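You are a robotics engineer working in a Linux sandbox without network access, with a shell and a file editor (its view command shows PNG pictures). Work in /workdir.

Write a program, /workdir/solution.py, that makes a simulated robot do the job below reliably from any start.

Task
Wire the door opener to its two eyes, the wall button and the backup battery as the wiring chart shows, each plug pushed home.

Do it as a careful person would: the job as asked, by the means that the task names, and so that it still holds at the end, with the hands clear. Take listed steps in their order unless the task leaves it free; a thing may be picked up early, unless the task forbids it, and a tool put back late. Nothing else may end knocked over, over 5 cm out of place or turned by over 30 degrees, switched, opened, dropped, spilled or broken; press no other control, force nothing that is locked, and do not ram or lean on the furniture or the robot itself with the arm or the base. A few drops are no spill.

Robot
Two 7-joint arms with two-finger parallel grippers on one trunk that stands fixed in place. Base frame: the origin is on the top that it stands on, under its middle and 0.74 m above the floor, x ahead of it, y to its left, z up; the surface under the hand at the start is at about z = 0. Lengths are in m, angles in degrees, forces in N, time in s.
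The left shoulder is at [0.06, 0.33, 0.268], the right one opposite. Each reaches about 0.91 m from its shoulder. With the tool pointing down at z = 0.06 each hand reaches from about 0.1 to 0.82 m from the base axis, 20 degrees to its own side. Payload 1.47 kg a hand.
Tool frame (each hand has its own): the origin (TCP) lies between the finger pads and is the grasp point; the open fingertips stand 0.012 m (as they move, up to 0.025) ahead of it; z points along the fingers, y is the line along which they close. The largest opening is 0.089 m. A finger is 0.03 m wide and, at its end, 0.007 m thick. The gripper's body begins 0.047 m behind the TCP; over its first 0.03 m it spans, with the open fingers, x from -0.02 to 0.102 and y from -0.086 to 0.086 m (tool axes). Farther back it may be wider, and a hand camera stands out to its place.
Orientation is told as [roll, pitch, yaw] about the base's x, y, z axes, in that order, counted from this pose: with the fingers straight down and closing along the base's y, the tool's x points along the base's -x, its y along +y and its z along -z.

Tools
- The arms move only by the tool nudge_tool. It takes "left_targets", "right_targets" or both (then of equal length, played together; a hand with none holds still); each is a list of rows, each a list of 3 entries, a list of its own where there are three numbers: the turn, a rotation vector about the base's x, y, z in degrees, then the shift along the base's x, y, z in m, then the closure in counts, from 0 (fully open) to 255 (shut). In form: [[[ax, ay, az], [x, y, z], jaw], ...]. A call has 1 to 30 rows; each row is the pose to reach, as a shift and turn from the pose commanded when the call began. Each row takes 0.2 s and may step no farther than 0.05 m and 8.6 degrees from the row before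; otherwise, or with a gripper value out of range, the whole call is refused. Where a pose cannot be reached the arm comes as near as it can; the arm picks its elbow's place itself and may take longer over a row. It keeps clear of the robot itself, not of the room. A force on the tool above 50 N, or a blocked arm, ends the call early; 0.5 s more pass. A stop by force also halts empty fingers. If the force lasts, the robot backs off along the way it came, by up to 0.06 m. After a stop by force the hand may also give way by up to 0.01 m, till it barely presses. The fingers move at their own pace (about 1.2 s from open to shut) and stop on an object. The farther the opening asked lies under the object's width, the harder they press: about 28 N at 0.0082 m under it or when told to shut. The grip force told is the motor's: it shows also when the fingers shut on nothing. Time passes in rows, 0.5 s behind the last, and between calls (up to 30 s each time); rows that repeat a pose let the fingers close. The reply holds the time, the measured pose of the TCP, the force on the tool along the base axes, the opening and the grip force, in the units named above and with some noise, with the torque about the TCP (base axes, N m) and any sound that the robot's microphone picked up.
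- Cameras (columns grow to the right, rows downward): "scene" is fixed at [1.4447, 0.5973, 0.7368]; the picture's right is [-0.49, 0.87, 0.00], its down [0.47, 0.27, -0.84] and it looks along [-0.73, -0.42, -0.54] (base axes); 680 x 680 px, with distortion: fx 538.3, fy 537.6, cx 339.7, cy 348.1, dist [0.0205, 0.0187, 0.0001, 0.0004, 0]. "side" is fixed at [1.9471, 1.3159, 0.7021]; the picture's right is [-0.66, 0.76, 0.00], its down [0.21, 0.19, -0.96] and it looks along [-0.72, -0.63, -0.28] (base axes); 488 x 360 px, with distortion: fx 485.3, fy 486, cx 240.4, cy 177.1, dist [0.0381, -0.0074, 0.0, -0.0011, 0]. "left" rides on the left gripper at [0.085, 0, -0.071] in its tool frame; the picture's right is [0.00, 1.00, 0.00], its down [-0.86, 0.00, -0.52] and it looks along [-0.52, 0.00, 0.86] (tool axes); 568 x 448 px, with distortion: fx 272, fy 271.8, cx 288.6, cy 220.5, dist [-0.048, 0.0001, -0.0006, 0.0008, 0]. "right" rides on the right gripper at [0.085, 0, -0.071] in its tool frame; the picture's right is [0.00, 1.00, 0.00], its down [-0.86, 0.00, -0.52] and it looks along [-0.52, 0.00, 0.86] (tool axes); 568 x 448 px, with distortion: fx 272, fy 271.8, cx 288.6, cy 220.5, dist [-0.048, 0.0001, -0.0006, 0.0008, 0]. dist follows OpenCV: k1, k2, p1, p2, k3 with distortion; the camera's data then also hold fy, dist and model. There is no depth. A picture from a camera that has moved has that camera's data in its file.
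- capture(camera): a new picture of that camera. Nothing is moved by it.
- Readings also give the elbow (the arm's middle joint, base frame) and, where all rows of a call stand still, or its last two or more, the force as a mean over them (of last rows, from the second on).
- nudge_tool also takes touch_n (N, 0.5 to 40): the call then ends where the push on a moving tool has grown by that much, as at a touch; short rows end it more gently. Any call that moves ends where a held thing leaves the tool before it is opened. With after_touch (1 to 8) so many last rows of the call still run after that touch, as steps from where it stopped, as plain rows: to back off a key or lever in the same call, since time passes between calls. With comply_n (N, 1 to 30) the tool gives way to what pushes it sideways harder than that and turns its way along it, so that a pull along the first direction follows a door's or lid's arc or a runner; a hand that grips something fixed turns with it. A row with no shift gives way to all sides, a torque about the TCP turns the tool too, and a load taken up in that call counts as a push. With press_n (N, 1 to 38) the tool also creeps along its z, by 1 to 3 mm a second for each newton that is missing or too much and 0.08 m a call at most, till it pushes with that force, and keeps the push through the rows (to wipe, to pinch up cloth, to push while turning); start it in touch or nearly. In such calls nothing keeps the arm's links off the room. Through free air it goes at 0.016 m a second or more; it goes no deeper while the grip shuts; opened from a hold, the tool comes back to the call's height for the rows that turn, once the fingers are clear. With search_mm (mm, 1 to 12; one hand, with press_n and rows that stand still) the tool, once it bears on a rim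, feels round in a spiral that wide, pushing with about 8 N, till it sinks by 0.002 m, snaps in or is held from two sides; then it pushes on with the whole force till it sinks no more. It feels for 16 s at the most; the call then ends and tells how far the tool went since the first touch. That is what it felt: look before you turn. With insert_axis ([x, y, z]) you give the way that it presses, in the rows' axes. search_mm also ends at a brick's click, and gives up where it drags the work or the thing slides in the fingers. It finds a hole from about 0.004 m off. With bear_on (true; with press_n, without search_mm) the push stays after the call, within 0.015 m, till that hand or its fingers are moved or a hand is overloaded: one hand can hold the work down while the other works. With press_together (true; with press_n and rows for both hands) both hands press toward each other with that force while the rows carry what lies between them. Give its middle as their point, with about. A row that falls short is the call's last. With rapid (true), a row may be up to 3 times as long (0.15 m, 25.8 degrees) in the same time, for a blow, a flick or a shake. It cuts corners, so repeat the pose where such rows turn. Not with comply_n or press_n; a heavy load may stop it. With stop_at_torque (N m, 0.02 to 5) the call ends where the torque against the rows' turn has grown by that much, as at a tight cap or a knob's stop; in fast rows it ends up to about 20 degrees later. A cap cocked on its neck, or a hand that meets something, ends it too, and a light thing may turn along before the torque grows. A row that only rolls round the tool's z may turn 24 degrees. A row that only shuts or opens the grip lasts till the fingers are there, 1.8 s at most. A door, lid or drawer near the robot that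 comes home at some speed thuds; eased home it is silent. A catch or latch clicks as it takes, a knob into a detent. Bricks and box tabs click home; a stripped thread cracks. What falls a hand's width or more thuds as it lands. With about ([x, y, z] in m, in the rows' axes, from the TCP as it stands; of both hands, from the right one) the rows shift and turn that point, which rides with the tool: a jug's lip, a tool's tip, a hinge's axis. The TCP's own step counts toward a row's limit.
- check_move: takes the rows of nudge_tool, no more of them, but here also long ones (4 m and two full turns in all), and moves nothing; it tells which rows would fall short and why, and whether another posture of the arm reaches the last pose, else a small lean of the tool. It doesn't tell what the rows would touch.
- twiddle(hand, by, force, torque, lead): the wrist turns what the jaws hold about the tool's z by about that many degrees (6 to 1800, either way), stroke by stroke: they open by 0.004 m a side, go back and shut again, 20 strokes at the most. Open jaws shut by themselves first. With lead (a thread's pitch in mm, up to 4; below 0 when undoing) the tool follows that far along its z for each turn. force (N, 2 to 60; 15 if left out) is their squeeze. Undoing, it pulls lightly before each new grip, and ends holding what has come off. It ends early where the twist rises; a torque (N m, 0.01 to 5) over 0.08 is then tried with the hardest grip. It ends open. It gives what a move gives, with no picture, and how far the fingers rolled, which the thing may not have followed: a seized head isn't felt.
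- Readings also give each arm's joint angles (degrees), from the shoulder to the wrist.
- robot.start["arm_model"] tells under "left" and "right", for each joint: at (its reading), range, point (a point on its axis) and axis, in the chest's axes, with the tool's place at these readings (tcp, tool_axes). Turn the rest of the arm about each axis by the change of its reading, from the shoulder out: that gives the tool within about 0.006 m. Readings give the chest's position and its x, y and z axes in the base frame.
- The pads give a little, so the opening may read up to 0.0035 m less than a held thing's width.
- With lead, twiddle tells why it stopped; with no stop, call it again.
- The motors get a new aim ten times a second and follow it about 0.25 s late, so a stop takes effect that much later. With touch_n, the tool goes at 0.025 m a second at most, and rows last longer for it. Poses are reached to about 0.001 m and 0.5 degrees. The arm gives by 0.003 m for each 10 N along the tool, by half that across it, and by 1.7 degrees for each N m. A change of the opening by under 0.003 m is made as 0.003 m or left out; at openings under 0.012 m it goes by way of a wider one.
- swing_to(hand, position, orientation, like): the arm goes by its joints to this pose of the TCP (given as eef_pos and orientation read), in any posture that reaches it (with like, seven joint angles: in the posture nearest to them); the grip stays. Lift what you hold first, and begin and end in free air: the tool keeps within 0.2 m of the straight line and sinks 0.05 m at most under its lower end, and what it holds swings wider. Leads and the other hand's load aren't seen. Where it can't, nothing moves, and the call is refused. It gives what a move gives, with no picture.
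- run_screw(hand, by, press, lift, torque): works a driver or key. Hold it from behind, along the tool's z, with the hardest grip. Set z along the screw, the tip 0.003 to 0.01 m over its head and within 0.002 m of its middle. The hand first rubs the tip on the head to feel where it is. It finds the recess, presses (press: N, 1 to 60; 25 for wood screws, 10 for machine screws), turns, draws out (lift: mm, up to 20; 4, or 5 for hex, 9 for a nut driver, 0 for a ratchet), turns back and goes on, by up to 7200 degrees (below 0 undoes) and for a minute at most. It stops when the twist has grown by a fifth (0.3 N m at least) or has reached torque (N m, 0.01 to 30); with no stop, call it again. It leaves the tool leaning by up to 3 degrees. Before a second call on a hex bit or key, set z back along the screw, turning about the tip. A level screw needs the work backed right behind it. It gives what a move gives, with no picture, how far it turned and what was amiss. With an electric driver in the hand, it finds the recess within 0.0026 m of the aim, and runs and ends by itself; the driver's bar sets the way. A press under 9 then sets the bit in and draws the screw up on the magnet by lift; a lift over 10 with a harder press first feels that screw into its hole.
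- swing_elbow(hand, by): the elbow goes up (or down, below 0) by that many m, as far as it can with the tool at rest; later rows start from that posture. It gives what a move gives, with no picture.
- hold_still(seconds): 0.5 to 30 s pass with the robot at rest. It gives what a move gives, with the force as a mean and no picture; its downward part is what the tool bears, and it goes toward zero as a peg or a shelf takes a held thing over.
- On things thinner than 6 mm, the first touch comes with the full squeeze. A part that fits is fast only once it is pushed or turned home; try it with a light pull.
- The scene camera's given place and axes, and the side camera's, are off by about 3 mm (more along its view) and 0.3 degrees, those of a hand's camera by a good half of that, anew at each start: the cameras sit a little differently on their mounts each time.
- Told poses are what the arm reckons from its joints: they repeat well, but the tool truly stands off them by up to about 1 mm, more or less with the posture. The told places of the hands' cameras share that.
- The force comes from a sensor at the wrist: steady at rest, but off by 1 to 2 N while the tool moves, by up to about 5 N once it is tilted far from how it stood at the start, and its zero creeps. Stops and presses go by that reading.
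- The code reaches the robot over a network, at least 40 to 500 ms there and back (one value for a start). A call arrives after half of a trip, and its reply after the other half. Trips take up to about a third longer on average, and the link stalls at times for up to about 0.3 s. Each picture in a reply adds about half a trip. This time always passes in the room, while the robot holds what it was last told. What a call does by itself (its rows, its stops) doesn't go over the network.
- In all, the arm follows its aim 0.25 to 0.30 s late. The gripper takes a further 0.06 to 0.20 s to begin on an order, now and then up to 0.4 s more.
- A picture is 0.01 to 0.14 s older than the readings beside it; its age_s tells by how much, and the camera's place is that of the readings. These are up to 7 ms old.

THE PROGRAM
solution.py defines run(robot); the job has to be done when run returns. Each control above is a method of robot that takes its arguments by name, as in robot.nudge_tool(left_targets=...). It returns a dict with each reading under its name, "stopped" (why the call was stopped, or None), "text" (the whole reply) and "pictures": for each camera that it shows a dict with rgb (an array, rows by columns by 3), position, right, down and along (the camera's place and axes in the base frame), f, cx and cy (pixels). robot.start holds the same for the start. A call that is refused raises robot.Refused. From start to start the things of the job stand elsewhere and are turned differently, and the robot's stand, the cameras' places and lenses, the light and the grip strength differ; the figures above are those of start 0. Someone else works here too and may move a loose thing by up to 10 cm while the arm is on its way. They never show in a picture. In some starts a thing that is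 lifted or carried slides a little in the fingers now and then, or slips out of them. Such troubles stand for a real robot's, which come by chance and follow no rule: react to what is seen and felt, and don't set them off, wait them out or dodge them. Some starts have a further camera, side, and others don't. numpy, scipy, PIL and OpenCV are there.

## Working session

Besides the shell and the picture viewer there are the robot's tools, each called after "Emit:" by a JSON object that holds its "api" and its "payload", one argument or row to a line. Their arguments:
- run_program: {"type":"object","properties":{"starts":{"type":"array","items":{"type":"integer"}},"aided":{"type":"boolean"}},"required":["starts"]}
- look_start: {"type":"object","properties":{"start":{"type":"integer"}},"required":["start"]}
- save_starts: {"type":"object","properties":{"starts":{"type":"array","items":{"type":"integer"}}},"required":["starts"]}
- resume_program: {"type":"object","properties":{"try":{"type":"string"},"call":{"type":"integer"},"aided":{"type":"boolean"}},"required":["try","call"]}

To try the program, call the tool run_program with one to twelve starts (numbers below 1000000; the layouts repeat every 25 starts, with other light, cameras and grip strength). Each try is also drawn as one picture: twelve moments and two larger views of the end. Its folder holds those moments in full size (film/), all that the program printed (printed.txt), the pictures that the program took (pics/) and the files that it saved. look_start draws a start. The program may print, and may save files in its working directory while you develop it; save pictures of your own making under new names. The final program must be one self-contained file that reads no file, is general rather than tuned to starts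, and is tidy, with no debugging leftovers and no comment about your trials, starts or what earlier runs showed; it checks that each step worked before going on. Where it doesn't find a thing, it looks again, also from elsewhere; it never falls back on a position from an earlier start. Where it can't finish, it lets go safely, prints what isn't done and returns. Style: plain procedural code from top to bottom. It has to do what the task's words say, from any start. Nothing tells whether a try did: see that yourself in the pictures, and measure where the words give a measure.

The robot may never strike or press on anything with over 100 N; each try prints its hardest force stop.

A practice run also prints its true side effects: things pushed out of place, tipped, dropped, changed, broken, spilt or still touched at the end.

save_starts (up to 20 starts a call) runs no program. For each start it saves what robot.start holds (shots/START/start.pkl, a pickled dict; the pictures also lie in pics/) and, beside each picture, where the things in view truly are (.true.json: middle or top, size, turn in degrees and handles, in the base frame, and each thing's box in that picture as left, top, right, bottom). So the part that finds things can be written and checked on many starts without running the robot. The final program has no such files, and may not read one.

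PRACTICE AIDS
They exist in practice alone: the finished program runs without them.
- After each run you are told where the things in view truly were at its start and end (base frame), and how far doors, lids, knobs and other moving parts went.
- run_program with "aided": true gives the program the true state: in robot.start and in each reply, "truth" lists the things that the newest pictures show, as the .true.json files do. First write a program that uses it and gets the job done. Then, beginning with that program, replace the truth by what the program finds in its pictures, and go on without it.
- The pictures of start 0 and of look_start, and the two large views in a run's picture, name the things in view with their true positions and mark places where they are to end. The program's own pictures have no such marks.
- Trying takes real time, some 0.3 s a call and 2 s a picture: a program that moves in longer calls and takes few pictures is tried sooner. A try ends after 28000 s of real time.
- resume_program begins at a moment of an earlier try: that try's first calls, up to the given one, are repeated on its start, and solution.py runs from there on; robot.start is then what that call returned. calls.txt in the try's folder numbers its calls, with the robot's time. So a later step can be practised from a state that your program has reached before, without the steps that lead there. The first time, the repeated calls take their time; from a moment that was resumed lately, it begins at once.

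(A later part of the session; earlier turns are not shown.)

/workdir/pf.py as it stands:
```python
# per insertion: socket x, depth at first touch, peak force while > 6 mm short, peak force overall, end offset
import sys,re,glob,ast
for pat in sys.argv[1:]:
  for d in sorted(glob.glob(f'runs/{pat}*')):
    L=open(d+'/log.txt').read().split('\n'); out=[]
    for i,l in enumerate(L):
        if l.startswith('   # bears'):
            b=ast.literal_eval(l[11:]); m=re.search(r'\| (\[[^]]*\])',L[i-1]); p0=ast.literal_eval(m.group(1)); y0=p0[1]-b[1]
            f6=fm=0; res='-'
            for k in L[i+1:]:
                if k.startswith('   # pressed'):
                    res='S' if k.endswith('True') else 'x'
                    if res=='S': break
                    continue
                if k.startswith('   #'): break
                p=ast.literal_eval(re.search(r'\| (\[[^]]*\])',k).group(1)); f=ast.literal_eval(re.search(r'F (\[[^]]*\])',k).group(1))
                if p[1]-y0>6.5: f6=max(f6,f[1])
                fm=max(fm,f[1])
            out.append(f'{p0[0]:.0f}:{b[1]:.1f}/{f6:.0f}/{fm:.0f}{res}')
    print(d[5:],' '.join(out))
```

```bash
cd /workdir && ./sm 015; python pf.py 015; grep -h "# held" runs/015_*/log.txt | awk '{printf "%.1f/%.1f/%s/%s ", $3,$4,$10,$11} END{print ""}' | tr -d ',)'; grep -h "# again" runs/01[45]_*/log.txt | awk '$6<0.85' | head; cp -r src src_v2
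```

```text
015_start10 snaps=8 aims=8 touches=12 spots=2 studies=10 looks=10 refused=0 other= | All eight plugs are home.
015_start11 snaps=8 aims=8 touches=12 spots=2 studies=10 looks=10 refused=0 other= | All eight plugs are home.
015_start12 snaps=8 aims=8 touches=10 spots=1 studies=9 looks=9 refused=0 other= | All eight plugs are home.
015_start14 snaps=8 aims=8 touches=10 spots=1 studies=9 looks=9 refused=0 other= | All eight plugs are home.
015_start15 snaps=8 aims=8 touches=8 spots=0 studies=8 looks=8 refused=0 other= | All eight plugs are home.
015_start16 snaps=8 aims=8 touches=10 spots=1 studies=9 looks=9 refused=0 other= | All eight plugs are home.
015_start8 snaps=8 aims=8 touches=10 spots=1 studies=9 looks=9 refused=0 other= | All eight plugs are home.
015_start9 snaps=8 aims=8 touches=12 spots=2 studies=10 looks=10 refused=0 other= | All eight plugs are home.
015_start10 188:7.4/3/10S 81:5.2/0/11S -188:9.6/6/19S -81:6.5/0/12S -28:4.8/0/10S -280:9.2/5/18S 26:6.7/1/11S 272:9.2/5/12S
015_start11 188:4.7/0/10S 82:7.3/8/20S -188:4.7/0/11S -81:7.9/6/21S -27:5.7/0/14S -280:9.3/6/19S 27:8.3/6/14S 272:4.0/0/9S
015_start12 189:4.7/0/9S 82:4.6/0/10S -188:10.6/4/12S -80:8.5/7/19S -26:8.1/5/14S -279:8.6/3/14S 28:4.9/0/10S 273:5.8/0/11S
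015_start14 188:7.6/5/14S 81:8.5/6/12S -188:4.1/0/9S -81:9.6/9/20S -27:7.1/4/19S -280:8.5/6/18S 27:6.1/0/13S 272:9.7/8/20S
015_start15 188:8.6/8/20S 82:7.0/7/19S -188:5.9/0/12S -81:5.7/0/10S -27:7.7/1/10S -280:3.9/0/10S 27:5.0/0/9S 272:12.2/14/22S
015_start16 188:4.8/0/11S 81:7.0/6/20S -188:7.1/6/18S -81:6.3/0/13S -27:5.2/0/12S -280:8.5/6/20S 27:7.3/5/17S 273:4.6/0/9S
015_start8 188:6.4/4/14S 82:7.1/6/18S -188:6.8/4/17S -81:5.8/0/10S -27:9.7/6/14S -280:7.9/4/15S 27:9.3/6/16S 272:9.8/9/23S
015_start9 189:6.0/0/18S 82:6.4/0/9S -188:4.7/0/11S -81:4.6/0/13S -27:4.7/0/10S -280:3.3/0/9S 27:8.6/4/15S 273:5.1/0/12S
2.1/0.4/-180.0/90 2.6/0.1/180.0/92 1.0/0.1/-179.0/90 1.2/0.6/-180.0/90 1.7/1.1/-180.0/89 1.9/1.2/180.0/90 1.7/0.4/-180.0/90 2.3/-0.3/-179.0/90 1.7/-0.6/179.0/90 2.4/0.9/180.0/90 0.8/-0.4/-180.0/90 0.5/-0.9/-180.0/90 2.5/0.9/-180.0/90 2.0/0.7/179.0/90 2.0/0.2/-180.0/89 1.8/-2.0/-179.0/90 2.0/0.4/-180.0/90 1.9/1.4/180.0/87 0.2/0.6/-180.0/90 1.2/0.2/-180.0/90 2.0/0.4/-180.0/90 1.4/-0.6/180.0/90 1.3/0.7/178.0/90 1.3/1.0/180.0/90 1.5/-1.7/180.0/90 1.2/-0.1/-180.0/90 2.5/1.2/180.0/92 0.4/-0.3/-180.0/90 1.7/1.1/180.0/90 1.5/-1.4/180.0/95 1.0/-0.4/180.0/90 2.2/0.1/180.0/92 1.5/-1.1/-179.0/90 1.9/0.9/180.0/90 1.6/0.2/179.0/90 1.0/0.2/180.0/90 2.9/1.8/-180.0/90 0.9/-0.4/-180.0/90 2.3/1.0/180.0/90 1.4/-0.3/180.0/90 1.9/1.5/-180.0/90 2.5/-0.5/-180.0/90 1.8/-0.1/-180.0/90 1.3/0.2/-180.0/90 1.2/-0.8/-180.0/90 0.9/0.1/180.0/90 1.3/-0.4/179.0/90 2.5/-8.1/180.0/90 2.0/0.2/180.0/90 2.8/-0.4/-180.0/90 2.4/1.0/-180.0/90 2.5/0.7/180.0/90 2.7/-0.4/180.0/93 2.1/0.7/-180.0/90 3.1/0.9/180.0/91 3.3/0.1/180.0/94 1.7/-0.0/180.0/90 0.6/-3.5/-180.0/90 2.0/0.6/-180.0/90 1.5/-0.1/180.0/90 1.1/0.5/-180.0/90 1.3/-0.2/179.0/90 1.9/1.1/180.0/90 1.4/0.3/180.0/90 1.8/0.3/-180.0/90 1.5/-0.4/-179.0/90 
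   # again [-0.7007, -0.1863] 0.1636 0.543568
```

Emit:
{"api": "run_program", "payload": {
  "starts": [17,18,19,20,21,22,23,24],
  "aided": true
}}

```text
start 17: the program ran to its end; ended at 482 s after 344 calls; force stops 0; side effects: none; picture: runs/016_start17/film.png
truly, at the start (base frame, m): orange lead middle [0.842, 0.337, 0.003]; orange plug middle [0.91, 0.229, 0.008], turned -178.0 degrees; orange plug middle [0.781, 0.225, 0.008], turned -178.0 degrees; red lead middle [0.682, 0.359, 0.003]; red plug middle [0.724, 0.241, 0.008], turned 168.0 degrees; red plug middle [0.597, 0.267, 0.008], turned 168.0 degrees; yellow lead middle [0.5, 0.328, 0.003]; yellow plug middle [0.558, 0.214, 0.008], turned 176.0 degrees; yellow plug middle [0.428, 0.223, 0.008], turned 176.0 degrees; green lead middle [0.29, 0.359, 0.003]; green plug middle [0.322, 0.236, 0.008], turned 164.0 degrees; green plug middle [0.197, 0.272, 0.008], turned 164.0 degrees
truly, at the end (base frame, m): orange lead middle [0.719, 0.26, 0.032]; orange plug middle [0.845, 0.167, 0.05], turned -179.0 degrees; orange plug middle [0.593, 0.168, 0.05], turned 180.0 degrees; red lead middle [0.7, 0.274, 0.023]; red plug middle [0.754, 0.17, 0.05], turned 180.0 degrees; red plug middle [0.647, 0.17, 0.05], turned -180.0 degrees; yellow lead middle [0.431, 0.273, 0.024]; yellow plug middle [0.485, 0.168, 0.05], turned 180.0 degrees; yellow plug middle [0.377, 0.168, 0.05], turned -180.0 degrees; green lead middle [0.412, 0.26, 0.033]; green plug middle [0.538, 0.168, 0.05], turned -180.0 degrees; green plug middle [0.285, 0.169, 0.05], turned -180.0 degrees
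All eight plugs are home.

start 18: the program ran to its end; ended at 496 s after 395 calls; force stops 1, the hardest at 50 N; side effects: none; picture: runs/016_start18/film.png
truly, at the start (base frame, m): orange lead middle [0.839, 0.392, 0.003]; orange plug middle [0.911, 0.287, 0.008], turned -176.0 degrees; orange plug middle [0.781, 0.278, 0.008], turned -176.0 degrees; red lead middle [0.686, 0.33, 0.003]; red plug middle [0.736, 0.214, 0.008], turned 172.0 degrees; red plug middle [0.607, 0.232, 0.008], turned 172.0 degrees; yellow lead middle [0.486, 0.332, 0.003]; yellow plug middle [0.53, 0.212, 0.008], turned 170.0 degrees; yellow plug middle [0.402, 0.236, 0.008], turned 170.0 degrees; green lead middle [0.27, 0.378, 0.003]; green plug middle [0.359, 0.287, 0.008], turned -166.0 degrees; green plug middle [0.233, 0.256, 0.008], turned -166.0 degrees
truly, at the end (base frame, m): orange lead middle [0.72, 0.258, 0.028]; orange plug middle [0.845, 0.168, 0.05], turned -179.0 degrees; orange plug middle [0.593, 0.167, 0.05], turned 179.0 degrees; red lead middle [0.7, 0.274, 0.024]; red plug middle [0.754, 0.17, 0.05], turned 180.0 degrees; red plug middle [0.647, 0.17, 0.05], turned -180.0 degrees; yellow lead middle [0.431, 0.274, 0.024]; yellow plug middle [0.485, 0.168, 0.05], turned 180.0 degrees; yellow plug middle [0.377, 0.169, 0.05], turned -180.0 degrees; green lead middle [0.413, 0.259, 0.033]; green plug middle [0.539, 0.167, 0.05], turned -180.0 degrees; green plug middle [0.286, 0.168, 0.05], turned 180.0 degrees
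All eight plugs are home.

start 19: the program ran to its end; ended at 392 s after 358 calls; force stops 0; side effects: none; picture: runs/016_start19/film.png
truly, at the start (base frame, m): orange lead middle [0.727, 0.381, 0.003]; orange plug middle [0.775, 0.262, 0.008], turned 171.0 degrees; orange plug middle [0.646, 0.282, 0.008], turned 172.0 degrees; red lead middle [0.67, 0.328, 0.004]; red plug middle [0.715, 0.21, 0.008], turned 170.0 degrees; red plug middle [0.587, 0.233, 0.008], turned 170.0 degrees; yellow lead middle [0.51, 0.332, 0.003]; yellow plug middle [0.516, 0.205, 0.008], turned 152.0 degrees; yellow plug middle [0.401, 0.266, 0.008], turned 152.0 degrees; green lead middle [0.253, 0.393, 0.003]; green plug middle [0.358, 0.321, 0.008], turned -155.0 degrees; green plug middle [0.24, 0.266, 0.008], turned -155.0 degrees
truly, at the end (base frame, m): orange lead middle [0.719, 0.259, 0.03]; orange plug middle [0.846, 0.168, 0.05], turned -180.0 degrees; orange plug middle [0.593, 0.167, 0.05], turned 180.0 degrees; red lead middle [0.7, 0.274, 0.024]; red plug middle [0.754, 0.17, 0.05], turned -180.0 degrees; red plug middle [0.647, 0.17, 0.05], turned -180.0 degrees; yellow lead middle [0.431, 0.274, 0.024]; yellow plug middle [0.485, 0.168, 0.05], turned 180.0 degrees; yellow plug middle [0.378, 0.168, 0.05], turned 180.0 degrees; green lead middle [0.413, 0.259, 0.033]; green plug middle [0.539, 0.167, 0.05], turned -180.0 degrees; green plug middle [0.286, 0.168, 0.05], turned 180.0 degrees
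All eight plugs are home.

start 20: the program ran to its end; ended at 438 s after 354 calls; force stops 0; side effects: none; picture: runs/016_start20/film.png
truly, at the start (base frame, m): orange lead middle [0.782, 0.357, 0.003]; orange plug middle [0.802, 0.231, 0.008], turned 158.0 degrees; orange plug middle [0.681, 0.279, 0.008], turned 158.0 degrees; red lead middle [0.55, 0.362, 0.004]; red plug middle [0.591, 0.243, 0.008], turned 168.0 degrees; red plug middle [0.464, 0.27, 0.008], turned 168.0 degrees; yellow lead middle [0.476, 0.327, 0.003]; yellow plug middle [0.541, 0.218, 0.008], turned 180.0 degrees; yellow plug middle [0.411, 0.218, 0.008], turned -180.0 degrees; green lead middle [0.304, 0.386, 0.003]; green plug middle [0.349, 0.267, 0.008], turned 170.0 degrees; green plug middle [0.221, 0.29, 0.008], turned 170.0 degrees
truly, at the end (base frame, m): orange lead middle [0.719, 0.259, 0.03]; orange plug middle [0.846, 0.167, 0.05], turned -180.0 degrees; orange plug middle [0.593, 0.167, 0.05], turned 180.0 degrees; red lead middle [0.701, 0.274, 0.024]; red plug middle [0.754, 0.17, 0.05], turned 180.0 degrees; red plug middle [0.647, 0.17, 0.05], turned -180.0 degrees; yellow lead middle [0.431, 0.273, 0.024]; yellow plug middle [0.485, 0.168, 0.05], turned 180.0 degrees; yellow plug middle [0.377, 0.168, 0.05], turned -180.0 degrees; green lead middle [0.413, 0.259, 0.033]; green plug middle [0.539, 0.167, 0.05], turned -180.0 degrees; green plug middle [0.286, 0.167, 0.05], turned 180.0 degrees
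All eight plugs are home.

start 21: the program ran to its end; ended at 469 s after 327 calls; force stops 0; side effects: none; picture: runs/016_start21/film.png
truly, at the start (base frame, m): orange lead middle [0.815, 0.335, 0.003]; orange plug middle [0.906, 0.247, 0.008], turned -165.0 degrees; orange plug middle [0.781, 0.212, 0.008], turned -165.0 degrees; red lead middle [0.65, 0.368, 0.003]; red plug middle [0.723, 0.266, 0.008], turned -175.0 degrees; red plug middle [0.594, 0.256, 0.008], turned -175.0 degrees; yellow lead middle [0.493, 0.345, 0.003]; yellow plug middle [0.536, 0.225, 0.008], turned 169.0 degrees; yellow plug middle [0.408, 0.25, 0.008], turned 169.0 degrees; green lead middle [0.264, 0.311, 0.003]; green plug middle [0.341, 0.21, 0.008], turned -173.0 degrees; green plug middle [0.212, 0.195, 0.008], turned -173.0 degrees
truly, at the end (base frame, m): orange lead middle [0.719, 0.26, 0.032]; orange plug middle [0.845, 0.168, 0.05], turned -179.0 degrees; orange plug middle [0.593, 0.168, 0.05], turned 180.0 degrees; red lead middle [0.701, 0.274, 0.024]; red plug middle [0.754, 0.17, 0.05], turned 180.0 degrees; red plug middle [0.647, 0.171, 0.05], turned -180.0 degrees; yellow lead middle [0.432, 0.273, 0.024]; yellow plug middle [0.485, 0.168, 0.05], turned 180.0 degrees; yellow plug middle [0.377, 0.168, 0.05], turned -180.0 degrees; green lead middle [0.413, 0.259, 0.033]; green plug middle [0.539, 0.167, 0.05], turned -180.0 degrees; green plug middle [0.286, 0.167, 0.05], turned 180.0 degrees
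All eight plugs are home.

start 22: the program ran to its end; ended at 361 s after 326 calls; force stops 0; side effects: none; picture: runs/016_start22/film.png
truly, at the start (base frame, m): orange lead middle [0.759, 0.378, 0.004]; orange plug middle [0.798, 0.256, 0.008], turned 167.0 degrees; orange plug middle [0.671, 0.286, 0.008], turned 167.0 degrees; red lead middle [0.654, 0.329, 0.003]; red plug middle [0.724, 0.224, 0.008], turned -177.0 degrees; red plug middle [0.594, 0.218, 0.008], turned -177.0 degrees; yellow lead middle [0.426, 0.365, 0.004]; yellow plug middle [0.53, 0.284, 0.008], turned -157.0 degrees; yellow plug middle [0.408, 0.246, 0.008], turned -154.0 degrees; green lead middle [0.308, 0.338, 0.004]; green plug middle [0.343, 0.213, 0.008], turned 167.0 degrees; green plug middle [0.217, 0.249, 0.008], turned 163.0 degrees
truly, at the end (base frame, m): orange lead middle [0.72, 0.26, 0.032]; orange plug middle [0.846, 0.167, 0.05], turned 180.0 degrees; orange plug middle [0.593, 0.169, 0.05], turned 180.0 degrees; red lead middle [0.699, 0.274, 0.024]; red plug middle [0.754, 0.17, 0.05], turned -180.0 degrees; red plug middle [0.647, 0.17, 0.05], turned -180.0 degrees; yellow lead middle [0.463, 0.25, 0.032]; yellow plug middle [0.485, 0.168, 0.05], turned 180.0 degrees; yellow plug middle [0.378, 0.168, 0.05], turned 179.0 degrees; green lead middle [0.405, 0.257, 0.037]; green plug middle [0.538, 0.167, 0.05], turned -179.0 degrees; green plug middle [0.285, 0.168, 0.05], turned -179.0 degrees
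All eight plugs are home.

start 23: the program ran to its end; ended at 377 s after 328 calls; force stops 0; side effects: none; picture: runs/016_start23/film.png
truly, at the start (base frame, m): orange lead middle [0.794, 0.346, 0.003]; orange plug middle [0.898, 0.272, 0.008], turned -156.0 degrees; orange plug middle [0.779, 0.219, 0.008], turned -156.0 degrees; red lead middle [0.593, 0.335, 0.004]; red plug middle [0.611, 0.21, 0.008], turned 158.0 degrees; red plug middle [0.491, 0.262, 0.008], turned 157.0 degrees; yellow lead middle [0.486, 0.342, 0.003]; yellow plug middle [0.55, 0.233, 0.008], turned -180.0 degrees; yellow plug middle [0.42, 0.233, 0.008], turned 180.0 degrees; green lead middle [0.258, 0.349, 0.003]; green plug middle [0.339, 0.25, 0.008], turned -171.0 degrees; green plug middle [0.21, 0.231, 0.008], turned -171.0 degrees
truly, at the end (base frame, m): orange lead middle [0.72, 0.259, 0.03]; orange plug middle [0.846, 0.167, 0.05], turned -180.0 degrees; orange plug middle [0.593, 0.167, 0.05], turned 180.0 degrees; red lead middle [0.7, 0.274, 0.023]; red plug middle [0.754, 0.17, 0.05], turned 180.0 degrees; red plug middle [0.647, 0.17, 0.049], turned -180.0 degrees; yellow lead middle [0.432, 0.274, 0.024]; yellow plug middle [0.485, 0.168, 0.05], turned 180.0 degrees; yellow plug middle [0.377, 0.169, 0.05], turned -180.0 degrees; green lead middle [0.413, 0.259, 0.032]; green plug middle [0.539, 0.167, 0.05], turned -180.0 degrees; green plug middle [0.286, 0.168, 0.049], turned 180.0 degrees
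All eight plugs are home.

start 24: the program ran to its end; ended at 533 s after 371 calls; force stops 0; side effects: none; picture: runs/016_start24/film.png
truly, at the start (base frame, m): orange lead middle [0.664, 0.378, 0.004]; orange plug middle [0.768, 0.302, 0.008], turned -155.0 degrees; orange plug middle [0.647, 0.25, 0.008], turned -158.0 degrees; red lead middle [0.669, 0.324, 0.003]; red plug middle [0.724, 0.21, 0.008], turned 175.0 degrees; red plug middle [0.592, 0.224, 0.008], turned 176.0 degrees; yellow lead middle [0.49, 0.375, 0.003]; yellow plug middle [0.537, 0.256, 0.008], turned 171.0 degrees; yellow plug middle [0.408, 0.278, 0.008], turned 171.0 degrees; green lead middle [0.242, 0.348, 0.003]; green plug middle [0.335, 0.26, 0.008], turned -164.0 degrees; green plug middle [0.21, 0.225, 0.008], turned -164.0 degrees
truly, at the end (base frame, m): orange lead middle [0.719, 0.26, 0.032]; orange plug middle [0.845, 0.167, 0.05], turned -180.0 degrees; orange plug middle [0.593, 0.168, 0.05], turned 180.0 degrees; red lead middle [0.7, 0.275, 0.023]; red plug middle [0.754, 0.17, 0.049], turned 180.0 degrees; red plug middle [0.647, 0.171, 0.05], turned -180.0 degrees; yellow lead middle [0.432, 0.273, 0.023]; yellow plug middle [0.485, 0.168, 0.05], turned 180.0 degrees; yellow plug middle [0.377, 0.168, 0.05], turned -180.0 degrees; green lead middle [0.413, 0.26, 0.032]; green plug middle [0.539, 0.167, 0.05], turned -180.0 degrees; green plug middle [0.286, 0.169, 0.049], turned -180.0 degrees
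All eight plugs are home.
```

```bash
cd /workdir && ./sm 016; python pf.py 016; grep -n "stopped" runs/016_start18/log.txt | grep -v "touch_n" | cut -c1-420; grep -h "# again" runs/016_*/log.txt | awk '$6<0.85' | head
```

```text
016_start17 snaps=8 aims=8 touches=12 spots=2 studies=10 looks=10 refused=0 other= | All eight plugs are home.
016_start18 snaps=8 aims=8 touches=14 spots=3 studies=11 looks=11 refused=0 other= | All eight plugs are home.
016_start19 snaps=8 aims=8 touches=14 spots=3 studies=11 looks=11 refused=0 other= | All eight plugs are home.
016_start20 snaps=8 aims=8 touches=12 spots=2 studies=10 looks=10 refused=0 other= | All eight plugs are home.
016_start21 snaps=8 aims=8 touches=10 spots=1 studies=9 looks=9 refused=0 other= | All eight plugs are home.
016_start22 snaps=8 aims=8 touches=10 spots=1 studies=9 looks=9 refused=0 other= | All eight plugs are home.
016_start23 snaps=8 aims=8 touches=10 spots=1 studies=9 looks=9 refused=0 other= | All eight plugs are home.
016_start24 snaps=8 aims=8 touches=14 spots=3 studies=11 looks=11 refused=0 other= | All eight plugs are home.
016_start17 189:6.2/0/13S 82:4.2/0/9S -187:5.3/0/11S -80:8.4/7/17S -26:4.8/0/11S -279:8.4/6/16S 28:6.7/7/15S 274:7.1/5/18S
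016_start18 189:6.5/9/22S 81:6.2/3/23S -188:5.2/0/16S -80:5.8/0/16S -26:8.1/6/20S -280:4.0/0/10S 28:8.6/7/19S 273:7.1/6/31-
016_start19 189:8.2/2/9S 81:6.8/5/15S -188:6.3/0/12S -81:4.7/0/11S -27:9.0/8/17S -280:9.1/6/19S 27:5.9/0/11S 273:4.9/0/9S
016_start20 189:7.1/3/16S 81:4.8/0/14S -188:8.2/6/17S -81:5.2/0/14S -27:8.8/6/19S -280:8.1/6/19S 27:9.6/7/19S 272:7.8/3/13S
016_start21 188:7.5/8/20S 81:6.3/2/14S -188:8.2/6/18S -81:10.0/6/15S -27:9.6/8/21S -280:5.2/0/11S 27:6.3/0/17S 273:8.9/3/13S
016_start22 188:4.8/0/9S 81:5.0/0/10S -188:10.6/7/18S -81:6.7/7/14S -26:8.6/7/19S -281:12.2/4/10S 27:5.4/0/14S 273:8.0/5/16S
016_start23 188:5.3/0/11S 81:4.7/0/19S -188:5.2/0/13S -81:9.7/3/10S -26:9.1/7/21S -280:7.4/3/15S 27:8.5/5/12S 272:10.1/8/22S
016_start24 188:6.4/2/20S 81:4.9/0/15S -188:9.9/5/14S -81:5.4/0/11S -27:5.4/0/18S -280:9.5/4/18S 27:3.8/0/11S 271:8.0/5/15S
488:478.2 nudge_tool {'left_targets': 1} | [272.6, 20.6, 70.4] [-0.3, 20.0, 20.3] F [0.2, 0.9, 0.1] w 0.0152 J [5, 65, 6, 50, 18, 44, 81] heard: snap stops so far: 1, the hardest at 50 N stopped in row 1 (left hand): the force on the tool passed its limit at 50 N (the readings are from after the stop); the commanded pose is now the measured one
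```

```bash
cd /workdir && n=$(./lg 016_start18 | grep -n "stops so far: 1" | head -1 | cut -d: -f1); ./lg 016_start18 | sed -n "$((n-30)),$((n+40))p" | cut -c1-210
```

```text
450.0  {n: 1} | [272.6, 45.9, 70.6] [-0.2, 19.0, 20.2] F [-0.6, 0.4, -0.2] w 0.0149
451.1  {n: 1} | [273.3, 43.3, 69.8] [0.4, 19.3, 19.9] F [-0.6, 0.5, 0.0] w 0.0149
   # aim [0.7275, 17.3628, -0.486]
453.6  {n: 13, 'touch_n': 6} | [272.8, 33.0, 71.8] [-0.1, 19.4, 20.4] F [1.1, -2.6, 0.8] w 0.0149 stopped in row 9 : touch
   # bears [0.2344, 7.0625, 1.514]
454.6  {n: 1} | [272.7, 32.8, 72.0] [0.2, 19.1, 19.9] F [-1.5, -1.1, 3.6] w 0.0149
455.5  {n: 1} | [272.7, 32.8, 72.0] [0.2, 19.1, 19.9] F [-2.4, 0.6, 4.7] w 0.0149
456.4  {n: 1} | [272.8, 32.7, 72.2] [-0.3, 18.7, 20.3] F [-1.6, 2.1, 5.1] w 0.0149
457.4  {n: 1} | [272.7, 32.8, 72.1] [-0.1, 18.9, 20.1] F [-2.2, 4.3, 5.7] w 0.0149
458.3  {n: 1} | [272.7, 32.8, 72.0] [0.2, 19.1, 19.8] F [-2.4, 5.8, 6.1] w 0.0149
459.2  {n: 1} | [272.5, 32.0, 71.8] [0.2, 18.7, 20.1] F [-0.3, 6.4, 5.5] w 0.0149
460.2  {n: 1} | [272.5, 31.9, 71.5] [0.3, 19.0, 20.3] F [-1.5, 8.8, 6.6] w 0.0149
461.2  {n: 1} | [272.9, 31.9, 71.5] [-0.0, 19.1, 19.8] F [-2.3, 10.6, 5.8] w 0.0149
462.1  {n: 1} | [272.9, 31.8, 71.6] [0.0, 18.9, 19.7] F [-0.5, 11.8, 5.7] w 0.0149
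463.0  {n: 1} | [272.6, 31.7, 71.5] [0.1, 18.7, 20.4] F [-1.2, 12.8, 6.0] w 0.0152
464.0  {n: 1} | [272.7, 31.6, 71.4] [0.1, 18.8, 20.3] F [-1.2, 14.0, 5.9] w 0.0149
464.9  {n: 1} | [272.7, 31.6, 71.4] [0.0, 18.8, 20.2] F [0.3, 16.0, 5.2] w 0.0149
465.9  {n: 1} | [273.0, 31.5, 71.3] [0.1, 18.9, 19.6] F [-3.5, 18.8, 6.3] w 0.0149
466.8  {n: 1} | [272.9, 31.5, 71.3] [-0.0, 18.8, 19.7] F [1.8, 19.2, 4.4] w 0.0149
467.7  {n: 1} | [272.8, 31.5, 71.3] [-0.1, 18.9, 20.1] F [-1.8, 21.4, 5.6] w 0.0149
468.7  {n: 1} | [272.8, 31.5, 71.3] [-0.0, 18.9, 20.2] F [0.5, 21.9, 5.0] w 0.0149
469.6  {n: 1} | [272.8, 31.3, 71.4] [0.1, 18.8, 20.3] F [0.2, 23.3, 5.3] w 0.0149
470.5  {n: 1} | [272.7, 31.3, 71.4] [0.1, 18.8, 20.2] F [1.5, 24.8, 4.8] w 0.0149
471.4  {n: 1} | [273.0, 31.1, 71.3] [0.1, 19.0, 19.5] F [-4.0, 26.7, 6.0] w 0.0149
472.4  {n: 1} | [272.8, 31.0, 71.2] [0.2, 18.8, 20.1] F [-0.1, 27.4, 5.2] w 0.0149
473.3  {n: 1} | [272.6, 30.9, 71.1] [0.2, 18.8, 20.4] F [0.3, 27.9, 3.8] w 0.0149
474.3  {n: 1} | [273.1, 30.8, 71.0] [-0.0, 19.0, 19.7] F [1.4, 29.1, 3.6] w 0.0149
475.2  {n: 1} | [273.0, 30.7, 71.0] [0.1, 19.0, 20.0] F [1.0, 30.2, 4.3] w 0.0149
476.1  {n: 1} | [273.1, 30.5, 70.9] [0.1, 18.9, 19.9] F [-1.3, 31.0, 4.7] w 0.0149
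477.1  {n: 1} | [272.9, 30.1, 71.0] [-0.1, 18.6, 20.2] F [3.7, 31.4, 2.6] w 0.0149
478.2  {n: 1} | [272.6, 20.6, 70.4] [-0.3, 20.0, 20.3] F [0.2, 0.9, 0.1] w 0.0152 heard: snap stops so far: 1, the hardest at 50 N stopped in row 1 : the force on the tool passed its limit at 50 N (the readings
479.3  {n: 1} | [272.5, 20.6, 70.2] [-0.1, 20.1, 20.3] F [-0.4, 0.4, 0.1] w 0.0252 stops so far: 1, the hardest at 50 N
481.3  {n: 1} | [261.5, 31.7, 101.6] [-0.1, 20.1, 20.3] F [-0.8, 0.4, 0.2] w 0.0252 stops so far: 1, the hardest at 50 N
   # stands sender eye [0.2797, 0.0002, 0.05, -0.0001, -0.0, -5.1271] 1.0
485.2  {n: 14} | [-210.8, 49.3, 201.1] [0.1, -0.1, 0.1] F [-0.7, -0.1, 0.2] w 0.0888 stops so far: 1, the hardest at 50 N
   # stands wall button [-0.1877, -0.0012, 0.05, -0.0, -0.0, 8.1914] 1.0
   # stands receiver eye [-0.2799, -0.0011, 0.05, -0.0, -0.0, -17.0342] 1.0
488.6  {n: 7} | [-0.5, 48.5, 202.8] [0.1, -0.1, -0.0] F [-0.8, 0.3, 0.8] w 0.0888 stops so far: 1, the hardest at 50 N
   # stands opener BATTERY [0.0813, -0.0016, 0.05, 0.0001, -0.0, -46.7645] 1.0
   # stands opener BUTTON [-0.0815, -0.0016, 0.05, 0.0, -0.0, -18.2787] 1.0
   # stands opener RECEIVER [-0.0271, -0.0016, 0.05, 0.0001, 0.0, -8.7098] 1.0
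   # stands opener SENDER [0.0276, -0.001, 0.05, -0.0, -0.0, 11.3798] 0.98348576
491.9  {n: 6} | [195.2, 52.6, 201.3] [-0.1, 1.1, 5.5] F [-0.2, 0.5, 0.6] w 0.0888 stops so far: 1, the hardest at 50 N
   # stands backup battery [0.1883, -0.0017, 0.05, 0.0001, -0.0, -16.5017] 1.0
   # stands sender eye [0.2798, -0.001, 0.05, 0.0, -0.0, -3.1317] 0.976301
495.2  {n: 7} | [-0.9, 124.1, 285.0] [-0.2, -7.8, -0.0] F [-0.1, 0.2, -0.1] w 0.0252 stops so far: 1, the hardest at 50 N
```

Emit:
{"api": "run_program", "payload": {
  "starts": [100,101,102,103,104,105,106,107,108,109,110,111]
}}

```text
start 100: the program ran to its end; ended at 534 s after 372 calls; force stops 0; side effects: none; picture: runs/017_start100/film.png
truly, at the start (base frame, m): orange lead middle [0.799, 0.341, 0.003]; orange plug middle [0.916, 0.291, 0.008], turned -144.0 degrees; orange plug middle [0.811, 0.213, 0.008], turned -144.0 degrees; red lead middle [0.557, 0.375, 0.004]; red plug middle [0.631, 0.272, 0.008], turned -175.0 degrees; red plug middle [0.501, 0.262, 0.008], turned -175.0 degrees; yellow lead middle [0.518, 0.336, 0.003]; yellow plug middle [0.568, 0.219, 0.008], turned 173.0 degrees; yellow plug middle [0.439, 0.235, 0.008], turned 173.0 degrees; green lead middle [0.251, 0.36, 0.003]; green plug middle [0.363, 0.3, 0.008], turned -149.0 degrees; green plug middle [0.252, 0.233, 0.008], turned -149.0 degrees
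truly, at the end (base frame, m): orange lead middle [0.719, 0.259, 0.028]; orange plug middle [0.845, 0.169, 0.05], turned -179.0 degrees; orange plug middle [0.593, 0.167, 0.05], turned 180.0 degrees; red lead middle [0.7, 0.274, 0.024]; red plug middle [0.754, 0.17, 0.05], turned 180.0 degrees; red plug middle [0.647, 0.17, 0.05], turned -180.0 degrees; yellow lead middle [0.431, 0.274, 0.024]; yellow plug middle [0.485, 0.168, 0.05], turned 180.0 degrees; yellow plug middle [0.377, 0.169, 0.05], turned -180.0 degrees; green lead middle [0.412, 0.259, 0.033]; green plug middle [0.538, 0.168, 0.05], turned -180.0 degrees; green plug middle [0.286, 0.167, 0.05], turned -180.0 degrees
All eight plugs are home.

start 101: the program ran to its end; ended at 364 s after 343 calls; force stops 0; side effects: none; picture: runs/017_start101/film.png
truly, at the start (base frame, m): orange lead middle [0.818, 0.373, 0.003]; orange plug middle [0.899, 0.274, 0.008], turned -171.0 degrees; orange plug middle [0.77, 0.254, 0.008], turned -171.0 degrees; red lead middle [0.656, 0.327, 0.003]; red plug middle [0.721, 0.22, 0.008], turned 180.0 degrees; red plug middle [0.591, 0.22, 0.008], turned -180.0 degrees; yellow lead middle [0.473, 0.339, 0.003]; yellow plug middle [0.532, 0.226, 0.008], turned 177.0 degrees; yellow plug middle [0.402, 0.233, 0.008], turned 177.0 degrees; green lead middle [0.272, 0.357, 0.003]; green plug middle [0.364, 0.269, 0.008], turned -164.0 degrees; green plug middle [0.239, 0.234, 0.008], turned -164.0 degrees
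truly, at the end (base frame, m): orange lead middle [0.72, 0.26, 0.032]; orange plug middle [0.846, 0.167, 0.05], turned -180.0 degrees; orange plug middle [0.593, 0.168, 0.05], turned 180.0 degrees; red lead middle [0.7, 0.274, 0.024]; red plug middle [0.754, 0.17, 0.05], turned 180.0 degrees; red plug middle [0.647, 0.17, 0.05], turned 180.0 degrees; yellow lead middle [0.432, 0.273, 0.024]; yellow plug middle [0.485, 0.168, 0.05], turned 180.0 degrees; yellow plug middle [0.377, 0.168, 0.05], turned -180.0 degrees; green lead middle [0.413, 0.259, 0.033]; green plug middle [0.539, 0.167, 0.05], turned -180.0 degrees; green plug middle [0.286, 0.168, 0.05], turned 180.0 degrees
All eight plugs are home.

start 102: the program ran to its end; ended at 454 s after 325 calls; force stops 0; side effects: none; picture: runs/017_start102/film.png
truly, at the start (base frame, m): orange lead middle [0.734, 0.346, 0.004]; orange plug middle [0.791, 0.237, 0.008], turned 175.0 degrees; orange plug middle [0.66, 0.235, 0.008], turned 174.0 degrees; red lead middle [0.656, 0.327, 0.003]; red plug middle [0.721, 0.22, 0.008], turned 180.0 degrees; red plug middle [0.591, 0.22, 0.008], turned -180.0 degrees; yellow lead middle [0.441, 0.378, 0.003]; yellow plug middle [0.541, 0.3, 0.008], turned -159.0 degrees; yellow plug middle [0.42, 0.252, 0.008], turned -159.0 degrees; green lead middle [0.248, 0.33, 0.003]; green plug middle [0.31, 0.219, 0.008], turned 178.0 degrees; green plug middle [0.18, 0.223, 0.008], turned 178.0 degrees
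truly, at the end (base frame, m): orange lead middle [0.72, 0.26, 0.032]; orange plug middle [0.846, 0.167, 0.05], turned -180.0 degrees; orange plug middle [0.593, 0.168, 0.05], turned 179.0 degrees; red lead middle [0.7, 0.274, 0.024]; red plug middle [0.754, 0.17, 0.05], turned 180.0 degrees; red plug middle [0.647, 0.17, 0.05], turned -180.0 degrees; yellow lead middle [0.433, 0.274, 0.023]; yellow plug middle [0.485, 0.169, 0.05], turned 179.0 degrees; yellow plug middle [0.377, 0.169, 0.05], turned -180.0 degrees; green lead middle [0.413, 0.259, 0.033]; green plug middle [0.539, 0.167, 0.05], turned -180.0 degrees; green plug middle [0.286, 0.168, 0.05], turned 180.0 degrees
All eight plugs are home.

start 103: the program ran to its end; ended at 481 s after 372 calls; force stops 0; side effects: none; picture: runs/017_start103/film.png
truly, at the start (base frame, m): orange lead middle [0.825, 0.379, 0.003]; orange plug middle [0.907, 0.282, 0.008], turned -170.0 degrees; orange plug middle [0.779, 0.26, 0.008], turned -170.0 degrees; red lead middle [0.529, 0.382, 0.004]; red plug middle [0.603, 0.269, 0.008], turned -172.0 degrees; red plug middle [0.465, 0.281, 0.008], turned -177.0 degrees; yellow lead middle [0.472, 0.329, 0.003]; yellow plug middle [0.544, 0.224, 0.008], turned -176.0 degrees; yellow plug middle [0.414, 0.216, 0.008], turned -176.0 degrees; green lead middle [0.259, 0.391, 0.003]; green plug middle [0.357, 0.309, 0.008], turned -161.0 degrees; green plug middle [0.234, 0.266, 0.008], turned -161.0 degrees
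truly, at the end (base frame, m): orange lead middle [0.72, 0.26, 0.03]; orange plug middle [0.846, 0.168, 0.049], turned -180.0 degrees; orange plug middle [0.593, 0.168, 0.05], turned 180.0 degrees; red lead middle [0.701, 0.274, 0.024]; red plug middle [0.754, 0.17, 0.05], turned 180.0 degrees; red plug middle [0.647, 0.17, 0.05], turned -180.0 degrees; yellow lead middle [0.43, 0.274, 0.024]; yellow plug middle [0.485, 0.169, 0.05], turned 180.0 degrees; yellow plug middle [0.377, 0.168, 0.05], turned -180.0 degrees; green lead middle [0.412, 0.259, 0.032]; green plug middle [0.539, 0.167, 0.05], turned -180.0 degrees; green plug middle [0.286, 0.167, 0.05], turned -180.0 degrees
All eight plugs are home.

start 104: the program ran to its end; ended at 474 s after 341 calls; force stops 0; side effects: none; picture: runs/017_start104/film.png
truly, at the start (base frame, m): orange lead middle [0.778, 0.375, 0.003]; orange plug middle [0.796, 0.249, 0.008], turned 158.0 degrees; orange plug middle [0.676, 0.299, 0.008], turned 158.0 degrees; red lead middle [0.545, 0.378, 0.004]; red plug middle [0.589, 0.26, 0.008], turned 169.0 degrees; red plug middle [0.461, 0.284, 0.008], turned 169.0 degrees; yellow lead middle [0.476, 0.327, 0.003]; yellow plug middle [0.541, 0.218, 0.008], turned 180.0 degrees; yellow plug middle [0.411, 0.218, 0.008], turned -180.0 degrees; green lead middle [0.337, 0.421, 0.001]; green plug middle [0.368, 0.298, 0.008], turned 163.0 degrees; green plug middle [0.243, 0.335, 0.008], turned 163.0 degrees
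truly, at the end (base frame, m): orange lead middle [0.72, 0.259, 0.03]; orange plug middle [0.846, 0.167, 0.05], turned -180.0 degrees; orange plug middle [0.593, 0.168, 0.05], turned 179.0 degrees; red lead middle [0.7, 0.274, 0.024]; red plug middle [0.754, 0.17, 0.049], turned -180.0 degrees; red plug middle [0.647, 0.17, 0.05], turned -180.0 degrees; yellow lead middle [0.431, 0.274, 0.023]; yellow plug middle [0.485, 0.168, 0.05], turned 180.0 degrees; yellow plug middle [0.377, 0.169, 0.05], turned -180.0 degrees; green lead middle [0.413, 0.26, 0.032]; green plug middle [0.538, 0.168, 0.05], turned -179.0 degrees; green plug middle [0.286, 0.169, 0.05], turned 180.0 degrees
All eight plugs are home.

start 105: the program ran to its end; ended at 664 s after 556 calls; force stops 0; side effects: none; picture: runs/017_start105/film.png
truly, at the start (base frame, m): orange lead middle [0.794, 0.385, 0.004]; orange plug middle [0.797, 0.255, 0.008], turned 152.0 degrees; orange plug middle [0.684, 0.322, 0.008], turned 150.0 degrees; red lead middle [0.655, 0.378, 0.004]; red plug middle [0.716, 0.268, 0.008], turned 176.0 degrees; red plug middle [0.585, 0.273, 0.008], turned 178.0 degrees; yellow lead middle [0.593, 0.333, 0.003]; yellow plug middle [0.615, 0.208, 0.008], turned 159.0 degrees; yellow plug middle [0.494, 0.254, 0.008], turned 159.0 degrees; green lead middle [0.29, 0.393, 0.003]; green plug middle [0.356, 0.284, 0.008], turned -180.0 degrees; green plug middle [0.226, 0.283, 0.008], turned -180.0 degrees
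truly, at the end (base frame, m): orange lead middle [0.72, 0.259, 0.03]; orange plug middle [0.846, 0.167, 0.05], turned -179.0 degrees; orange plug middle [0.593, 0.168, 0.05], turned 179.0 degrees; red lead middle [0.702, 0.274, 0.024]; red plug middle [0.754, 0.17, 0.049], turned -180.0 degrees; red plug middle [0.647, 0.17, 0.05], turned 180.0 degrees; yellow lead middle [0.443, 0.271, 0.023]; yellow plug middle [0.485, 0.169, 0.05], turned -179.0 degrees; yellow plug middle [0.378, 0.169, 0.05], turned 179.0 degrees; green lead middle [0.412, 0.259, 0.032]; green plug middle [0.538, 0.168, 0.05], turned -179.0 degrees; green plug middle [0.286, 0.167, 0.05], turned 180.0 degrees
All eight plugs are home.

start 106: the program ran to its end; ended at 575 s after 423 calls; force stops 0; side effects: none; picture: runs/017_start106/film.png
truly, at the start (base frame, m): orange lead middle [0.814, 0.362, 0.003]; orange plug middle [0.921, 0.292, 0.008], turned -154.0 degrees; orange plug middle [0.804, 0.235, 0.008], turned -154.0 degrees; red lead middle [0.557, 0.387, 0.004]; red plug middle [0.596, 0.268, 0.008], turned 167.0 degrees; red plug middle [0.469, 0.297, 0.008], turned 167.0 degrees; yellow lead middle [0.464, 0.327, 0.003]; yellow plug middle [0.539, 0.224, 0.008], turned -175.0 degrees; yellow plug middle [0.409, 0.212, 0.008], turned -175.0 degrees; green lead middle [0.308, 0.411, 0.002]; green plug middle [0.361, 0.296, 0.008], turned 174.0 degrees; green plug middle [0.232, 0.31, 0.008], turned 174.0 degrees
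truly, at the end (base frame, m): orange lead middle [0.719, 0.259, 0.032]; orange plug middle [0.846, 0.167, 0.05], turned 180.0 degrees; orange plug middle [0.593, 0.167, 0.05], turned 180.0 degrees; red lead middle [0.7, 0.274, 0.023]; red plug middle [0.754, 0.17, 0.05], turned 180.0 degrees; red plug middle [0.647, 0.17, 0.049], turned -180.0 degrees; yellow lead middle [0.43, 0.273, 0.023]; yellow plug middle [0.485, 0.168, 0.05], turned 180.0 degrees; yellow plug middle [0.377, 0.168, 0.05], turned -180.0 degrees; green lead middle [0.412, 0.26, 0.032]; green plug middle [0.538, 0.168, 0.05], turned -179.0 degrees; green plug middle [0.286, 0.168, 0.05], turned 180.0 degrees
All eight plugs are home.

start 107: the program ran to its end; ended at 408 s after 323 calls; force stops 0; side effects: none; picture: runs/017_start107/film.png
truly, at the start (base frame, m): orange lead middle [0.795, 0.348, 0.003]; orange plug middle [0.794, 0.221, 0.008], turned 149.0 degrees; orange plug middle [0.683, 0.287, 0.008], turned 149.0 degrees; red lead middle [0.57, 0.361, 0.004]; red plug middle [0.608, 0.241, 0.008], turned 166.0 degrees; red plug middle [0.482, 0.271, 0.008], turned 166.0 degrees; yellow lead middle [0.476, 0.327, 0.003]; yellow plug middle [0.541, 0.218, 0.008], turned 180.0 degrees; yellow plug middle [0.411, 0.218, 0.008], turned -180.0 degrees; green lead middle [0.215, 0.364, 0.003]; green plug middle [0.327, 0.303, 0.008], turned -150.0 degrees; green plug middle [0.215, 0.237, 0.008], turned -150.0 degrees
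truly, at the end (base frame, m): orange lead middle [0.719, 0.259, 0.031]; orange plug middle [0.846, 0.167, 0.05], turned -180.0 degrees; orange plug middle [0.593, 0.167, 0.05], turned 180.0 degrees; red lead middle [0.7, 0.274, 0.024]; red plug middle [0.754, 0.17, 0.05], turned -180.0 degrees; red plug middle [0.647, 0.17, 0.05], turned -180.0 degrees; yellow lead middle [0.432, 0.274, 0.024]; yellow plug middle [0.485, 0.168, 0.05], turned 180.0 degrees; yellow plug middle [0.378, 0.169, 0.05], turned -180.0 degrees; green lead middle [0.412, 0.26, 0.033]; green plug middle [0.539, 0.168, 0.05], turned -180.0 degrees; green plug middle [0.286, 0.169, 0.05], turned 180.0 degrees
All eight plugs are home.

start 108: the program ran to its end; ended at 487 s after 354 calls; force stops 0; side effects: none; picture: runs/017_start108/film.png
truly, at the start (base frame, m): orange lead middle [0.785, 0.407, 0.003]; orange plug middle [0.884, 0.33, 0.008], turned -157.0 degrees; orange plug middle [0.769, 0.28, 0.008], turned -158.0 degrees; red lead middle [0.702, 0.353, 0.003]; red plug middle [0.729, 0.229, 0.008], turned 163.0 degrees; red plug middle [0.607, 0.273, 0.008], turned 161.0 degrees; yellow lead middle [0.516, 0.369, 0.003]; yellow plug middle [0.531, 0.243, 0.008], turned 156.0 degrees; yellow plug middle [0.412, 0.296, 0.008], turned 156.0 degrees; green lead middle [0.277, 0.358, 0.003]; green plug middle [0.349, 0.252, 0.008], turned -177.0 degrees; green plug middle [0.219, 0.244, 0.008], turned -177.0 degrees
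truly, at the end (base frame, m): orange lead middle [0.719, 0.26, 0.032]; orange plug middle [0.845, 0.168, 0.05], turned -179.0 degrees; orange plug middle [0.593, 0.168, 0.05], turned 180.0 degrees; red lead middle [0.7, 0.274, 0.023]; red plug middle [0.754, 0.17, 0.05], turned 180.0 degrees; red plug middle [0.647, 0.17, 0.049], turned -180.0 degrees; yellow lead middle [0.431, 0.273, 0.024]; yellow plug middle [0.485, 0.168, 0.05], turned 180.0 degrees; yellow plug middle [0.378, 0.168, 0.05], turned -180.0 degrees; green lead middle [0.412, 0.259, 0.032]; green plug middle [0.539, 0.168, 0.05], turned -180.0 degrees; green plug middle [0.285, 0.169, 0.05], turned -179.0 degrees
All eight plugs are home.

start 109: the program ran to its end; ended at 529 s after 348 calls; force stops 0; side effects: none; picture: runs/017_start109/film.png
truly, at the start (base frame, m): orange lead middle [0.825, 0.358, 0.003]; orange plug middle [0.903, 0.257, 0.008], turned -173.0 degrees; orange plug middle [0.774, 0.241, 0.008], turned -173.0 degrees; red lead middle [0.656, 0.327, 0.003]; red plug middle [0.721, 0.22, 0.008], turned 180.0 degrees; red plug middle [0.591, 0.22, 0.008], turned -180.0 degrees; yellow lead middle [0.476, 0.327, 0.003]; yellow plug middle [0.541, 0.218, 0.008], turned 180.0 degrees; yellow plug middle [0.411, 0.218, 0.008], turned -180.0 degrees; green lead middle [0.255, 0.377, 0.003]; green plug middle [0.354, 0.297, 0.008], turned -160.0 degrees; green plug middle [0.232, 0.252, 0.008], turned -160.0 degrees
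truly, at the end (base frame, m): orange lead middle [0.72, 0.259, 0.032]; orange plug middle [0.846, 0.167, 0.05], turned 180.0 degrees; orange plug middle [0.593, 0.167, 0.05], turned 180.0 degrees; red lead middle [0.7, 0.274, 0.024]; red plug middle [0.754, 0.17, 0.05], turned 180.0 degrees; red plug middle [0.647, 0.171, 0.05], turned -180.0 degrees; yellow lead middle [0.431, 0.273, 0.024]; yellow plug middle [0.484, 0.168, 0.05], turned 180.0 degrees; yellow plug middle [0.377, 0.168, 0.05], turned -180.0 degrees; green lead middle [0.412, 0.259, 0.033]; green plug middle [0.539, 0.167, 0.05], turned -180.0 degrees; green plug middle [0.286, 0.168, 0.05], turned 180.0 degrees
All eight plugs are home.

start 110: the program ran to its end; ended at 532 s after 340 calls; force stops 0; side effects: none; picture: runs/017_start110/film.png
truly, at the start (base frame, m): orange lead middle [0.823, 0.337, 0.003]; orange plug middle [0.917, 0.25, 0.008], turned -164.0 degrees; orange plug middle [0.792, 0.213, 0.008], turned -164.0 degrees; red lead middle [0.482, 0.37, 0.003]; red plug middle [0.59, 0.304, 0.008], turned -153.0 degrees; red plug middle [0.474, 0.245, 0.008], turned -153.0 degrees; yellow lead middle [0.389, 0.327, 0.004]; yellow plug middle [0.505, 0.276, 0.008], turned -144.0 degrees; yellow plug middle [0.4, 0.199, 0.008], turned -143.0 degrees; green lead middle [0.252, 0.334, 0.004]; green plug middle [0.371, 0.284, 0.008], turned -142.0 degrees; green plug middle [0.265, 0.208, 0.008], turned -144.0 degrees
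truly, at the end (base frame, m): orange lead middle [0.72, 0.259, 0.032]; orange plug middle [0.846, 0.167, 0.05], turned -180.0 degrees; orange plug middle [0.593, 0.167, 0.05], turned 180.0 degrees; red lead middle [0.7, 0.274, 0.023]; red plug middle [0.754, 0.17, 0.05], turned 180.0 degrees; red plug middle [0.647, 0.17, 0.05], turned -180.0 degrees; yellow lead middle [0.433, 0.274, 0.024]; yellow plug middle [0.485, 0.168, 0.05], turned 180.0 degrees; yellow plug middle [0.378, 0.169, 0.05], turned 180.0 degrees; green lead middle [0.413, 0.259, 0.033]; green plug middle [0.538, 0.167, 0.05], turned -179.0 degrees; green plug middle [0.286, 0.168, 0.05], turned 180.0 degrees
All eight plugs are home.

start 111: the program ran to its end; ended at 436 s after 348 calls; force stops 0; side effects: none; picture: runs/017_start111/film.png
truly, at the start (base frame, m): orange lead middle [0.707, 0.394, 0.004]; orange plug middle [0.782, 0.292, 0.008], turned -174.0 degrees; orange plug middle [0.653, 0.278, 0.008], turned -174.0 degrees; red lead middle [0.678, 0.336, 0.003]; red plug middle [0.735, 0.224, 0.008], turned 176.0 degrees; red plug middle [0.605, 0.234, 0.008], turned 176.0 degrees; yellow lead middle [0.458, 0.35, 0.003]; yellow plug middle [0.535, 0.249, 0.008], turned -173.0 degrees; yellow plug middle [0.406, 0.234, 0.008], turned -173.0 degrees; green lead middle [0.238, 0.353, 0.003]; green plug middle [0.346, 0.287, 0.008], turned -152.0 degrees; green plug middle [0.231, 0.226, 0.008], turned -152.0 degrees
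truly, at the end (base frame, m): orange lead middle [0.719, 0.26, 0.032]; orange plug middle [0.845, 0.169, 0.05], turned -179.0 degrees; orange plug middle [0.593, 0.168, 0.05], turned 180.0 degrees; red lead middle [0.701, 0.274, 0.024]; red plug middle [0.754, 0.17, 0.05], turned 180.0 degrees; red plug middle [0.647, 0.17, 0.05], turned -180.0 degrees; yellow lead middle [0.432, 0.274, 0.023]; yellow plug middle [0.485, 0.169, 0.05], turned 180.0 degrees; yellow plug middle [0.377, 0.168, 0.05], turned -180.0 degrees; green lead middle [0.412, 0.259, 0.033]; green plug middle [0.539, 0.167, 0.05], turned -180.0 degrees; green plug middle [0.286, 0.168, 0.05], turned -180.0 degrees
All eight plugs are home.
```

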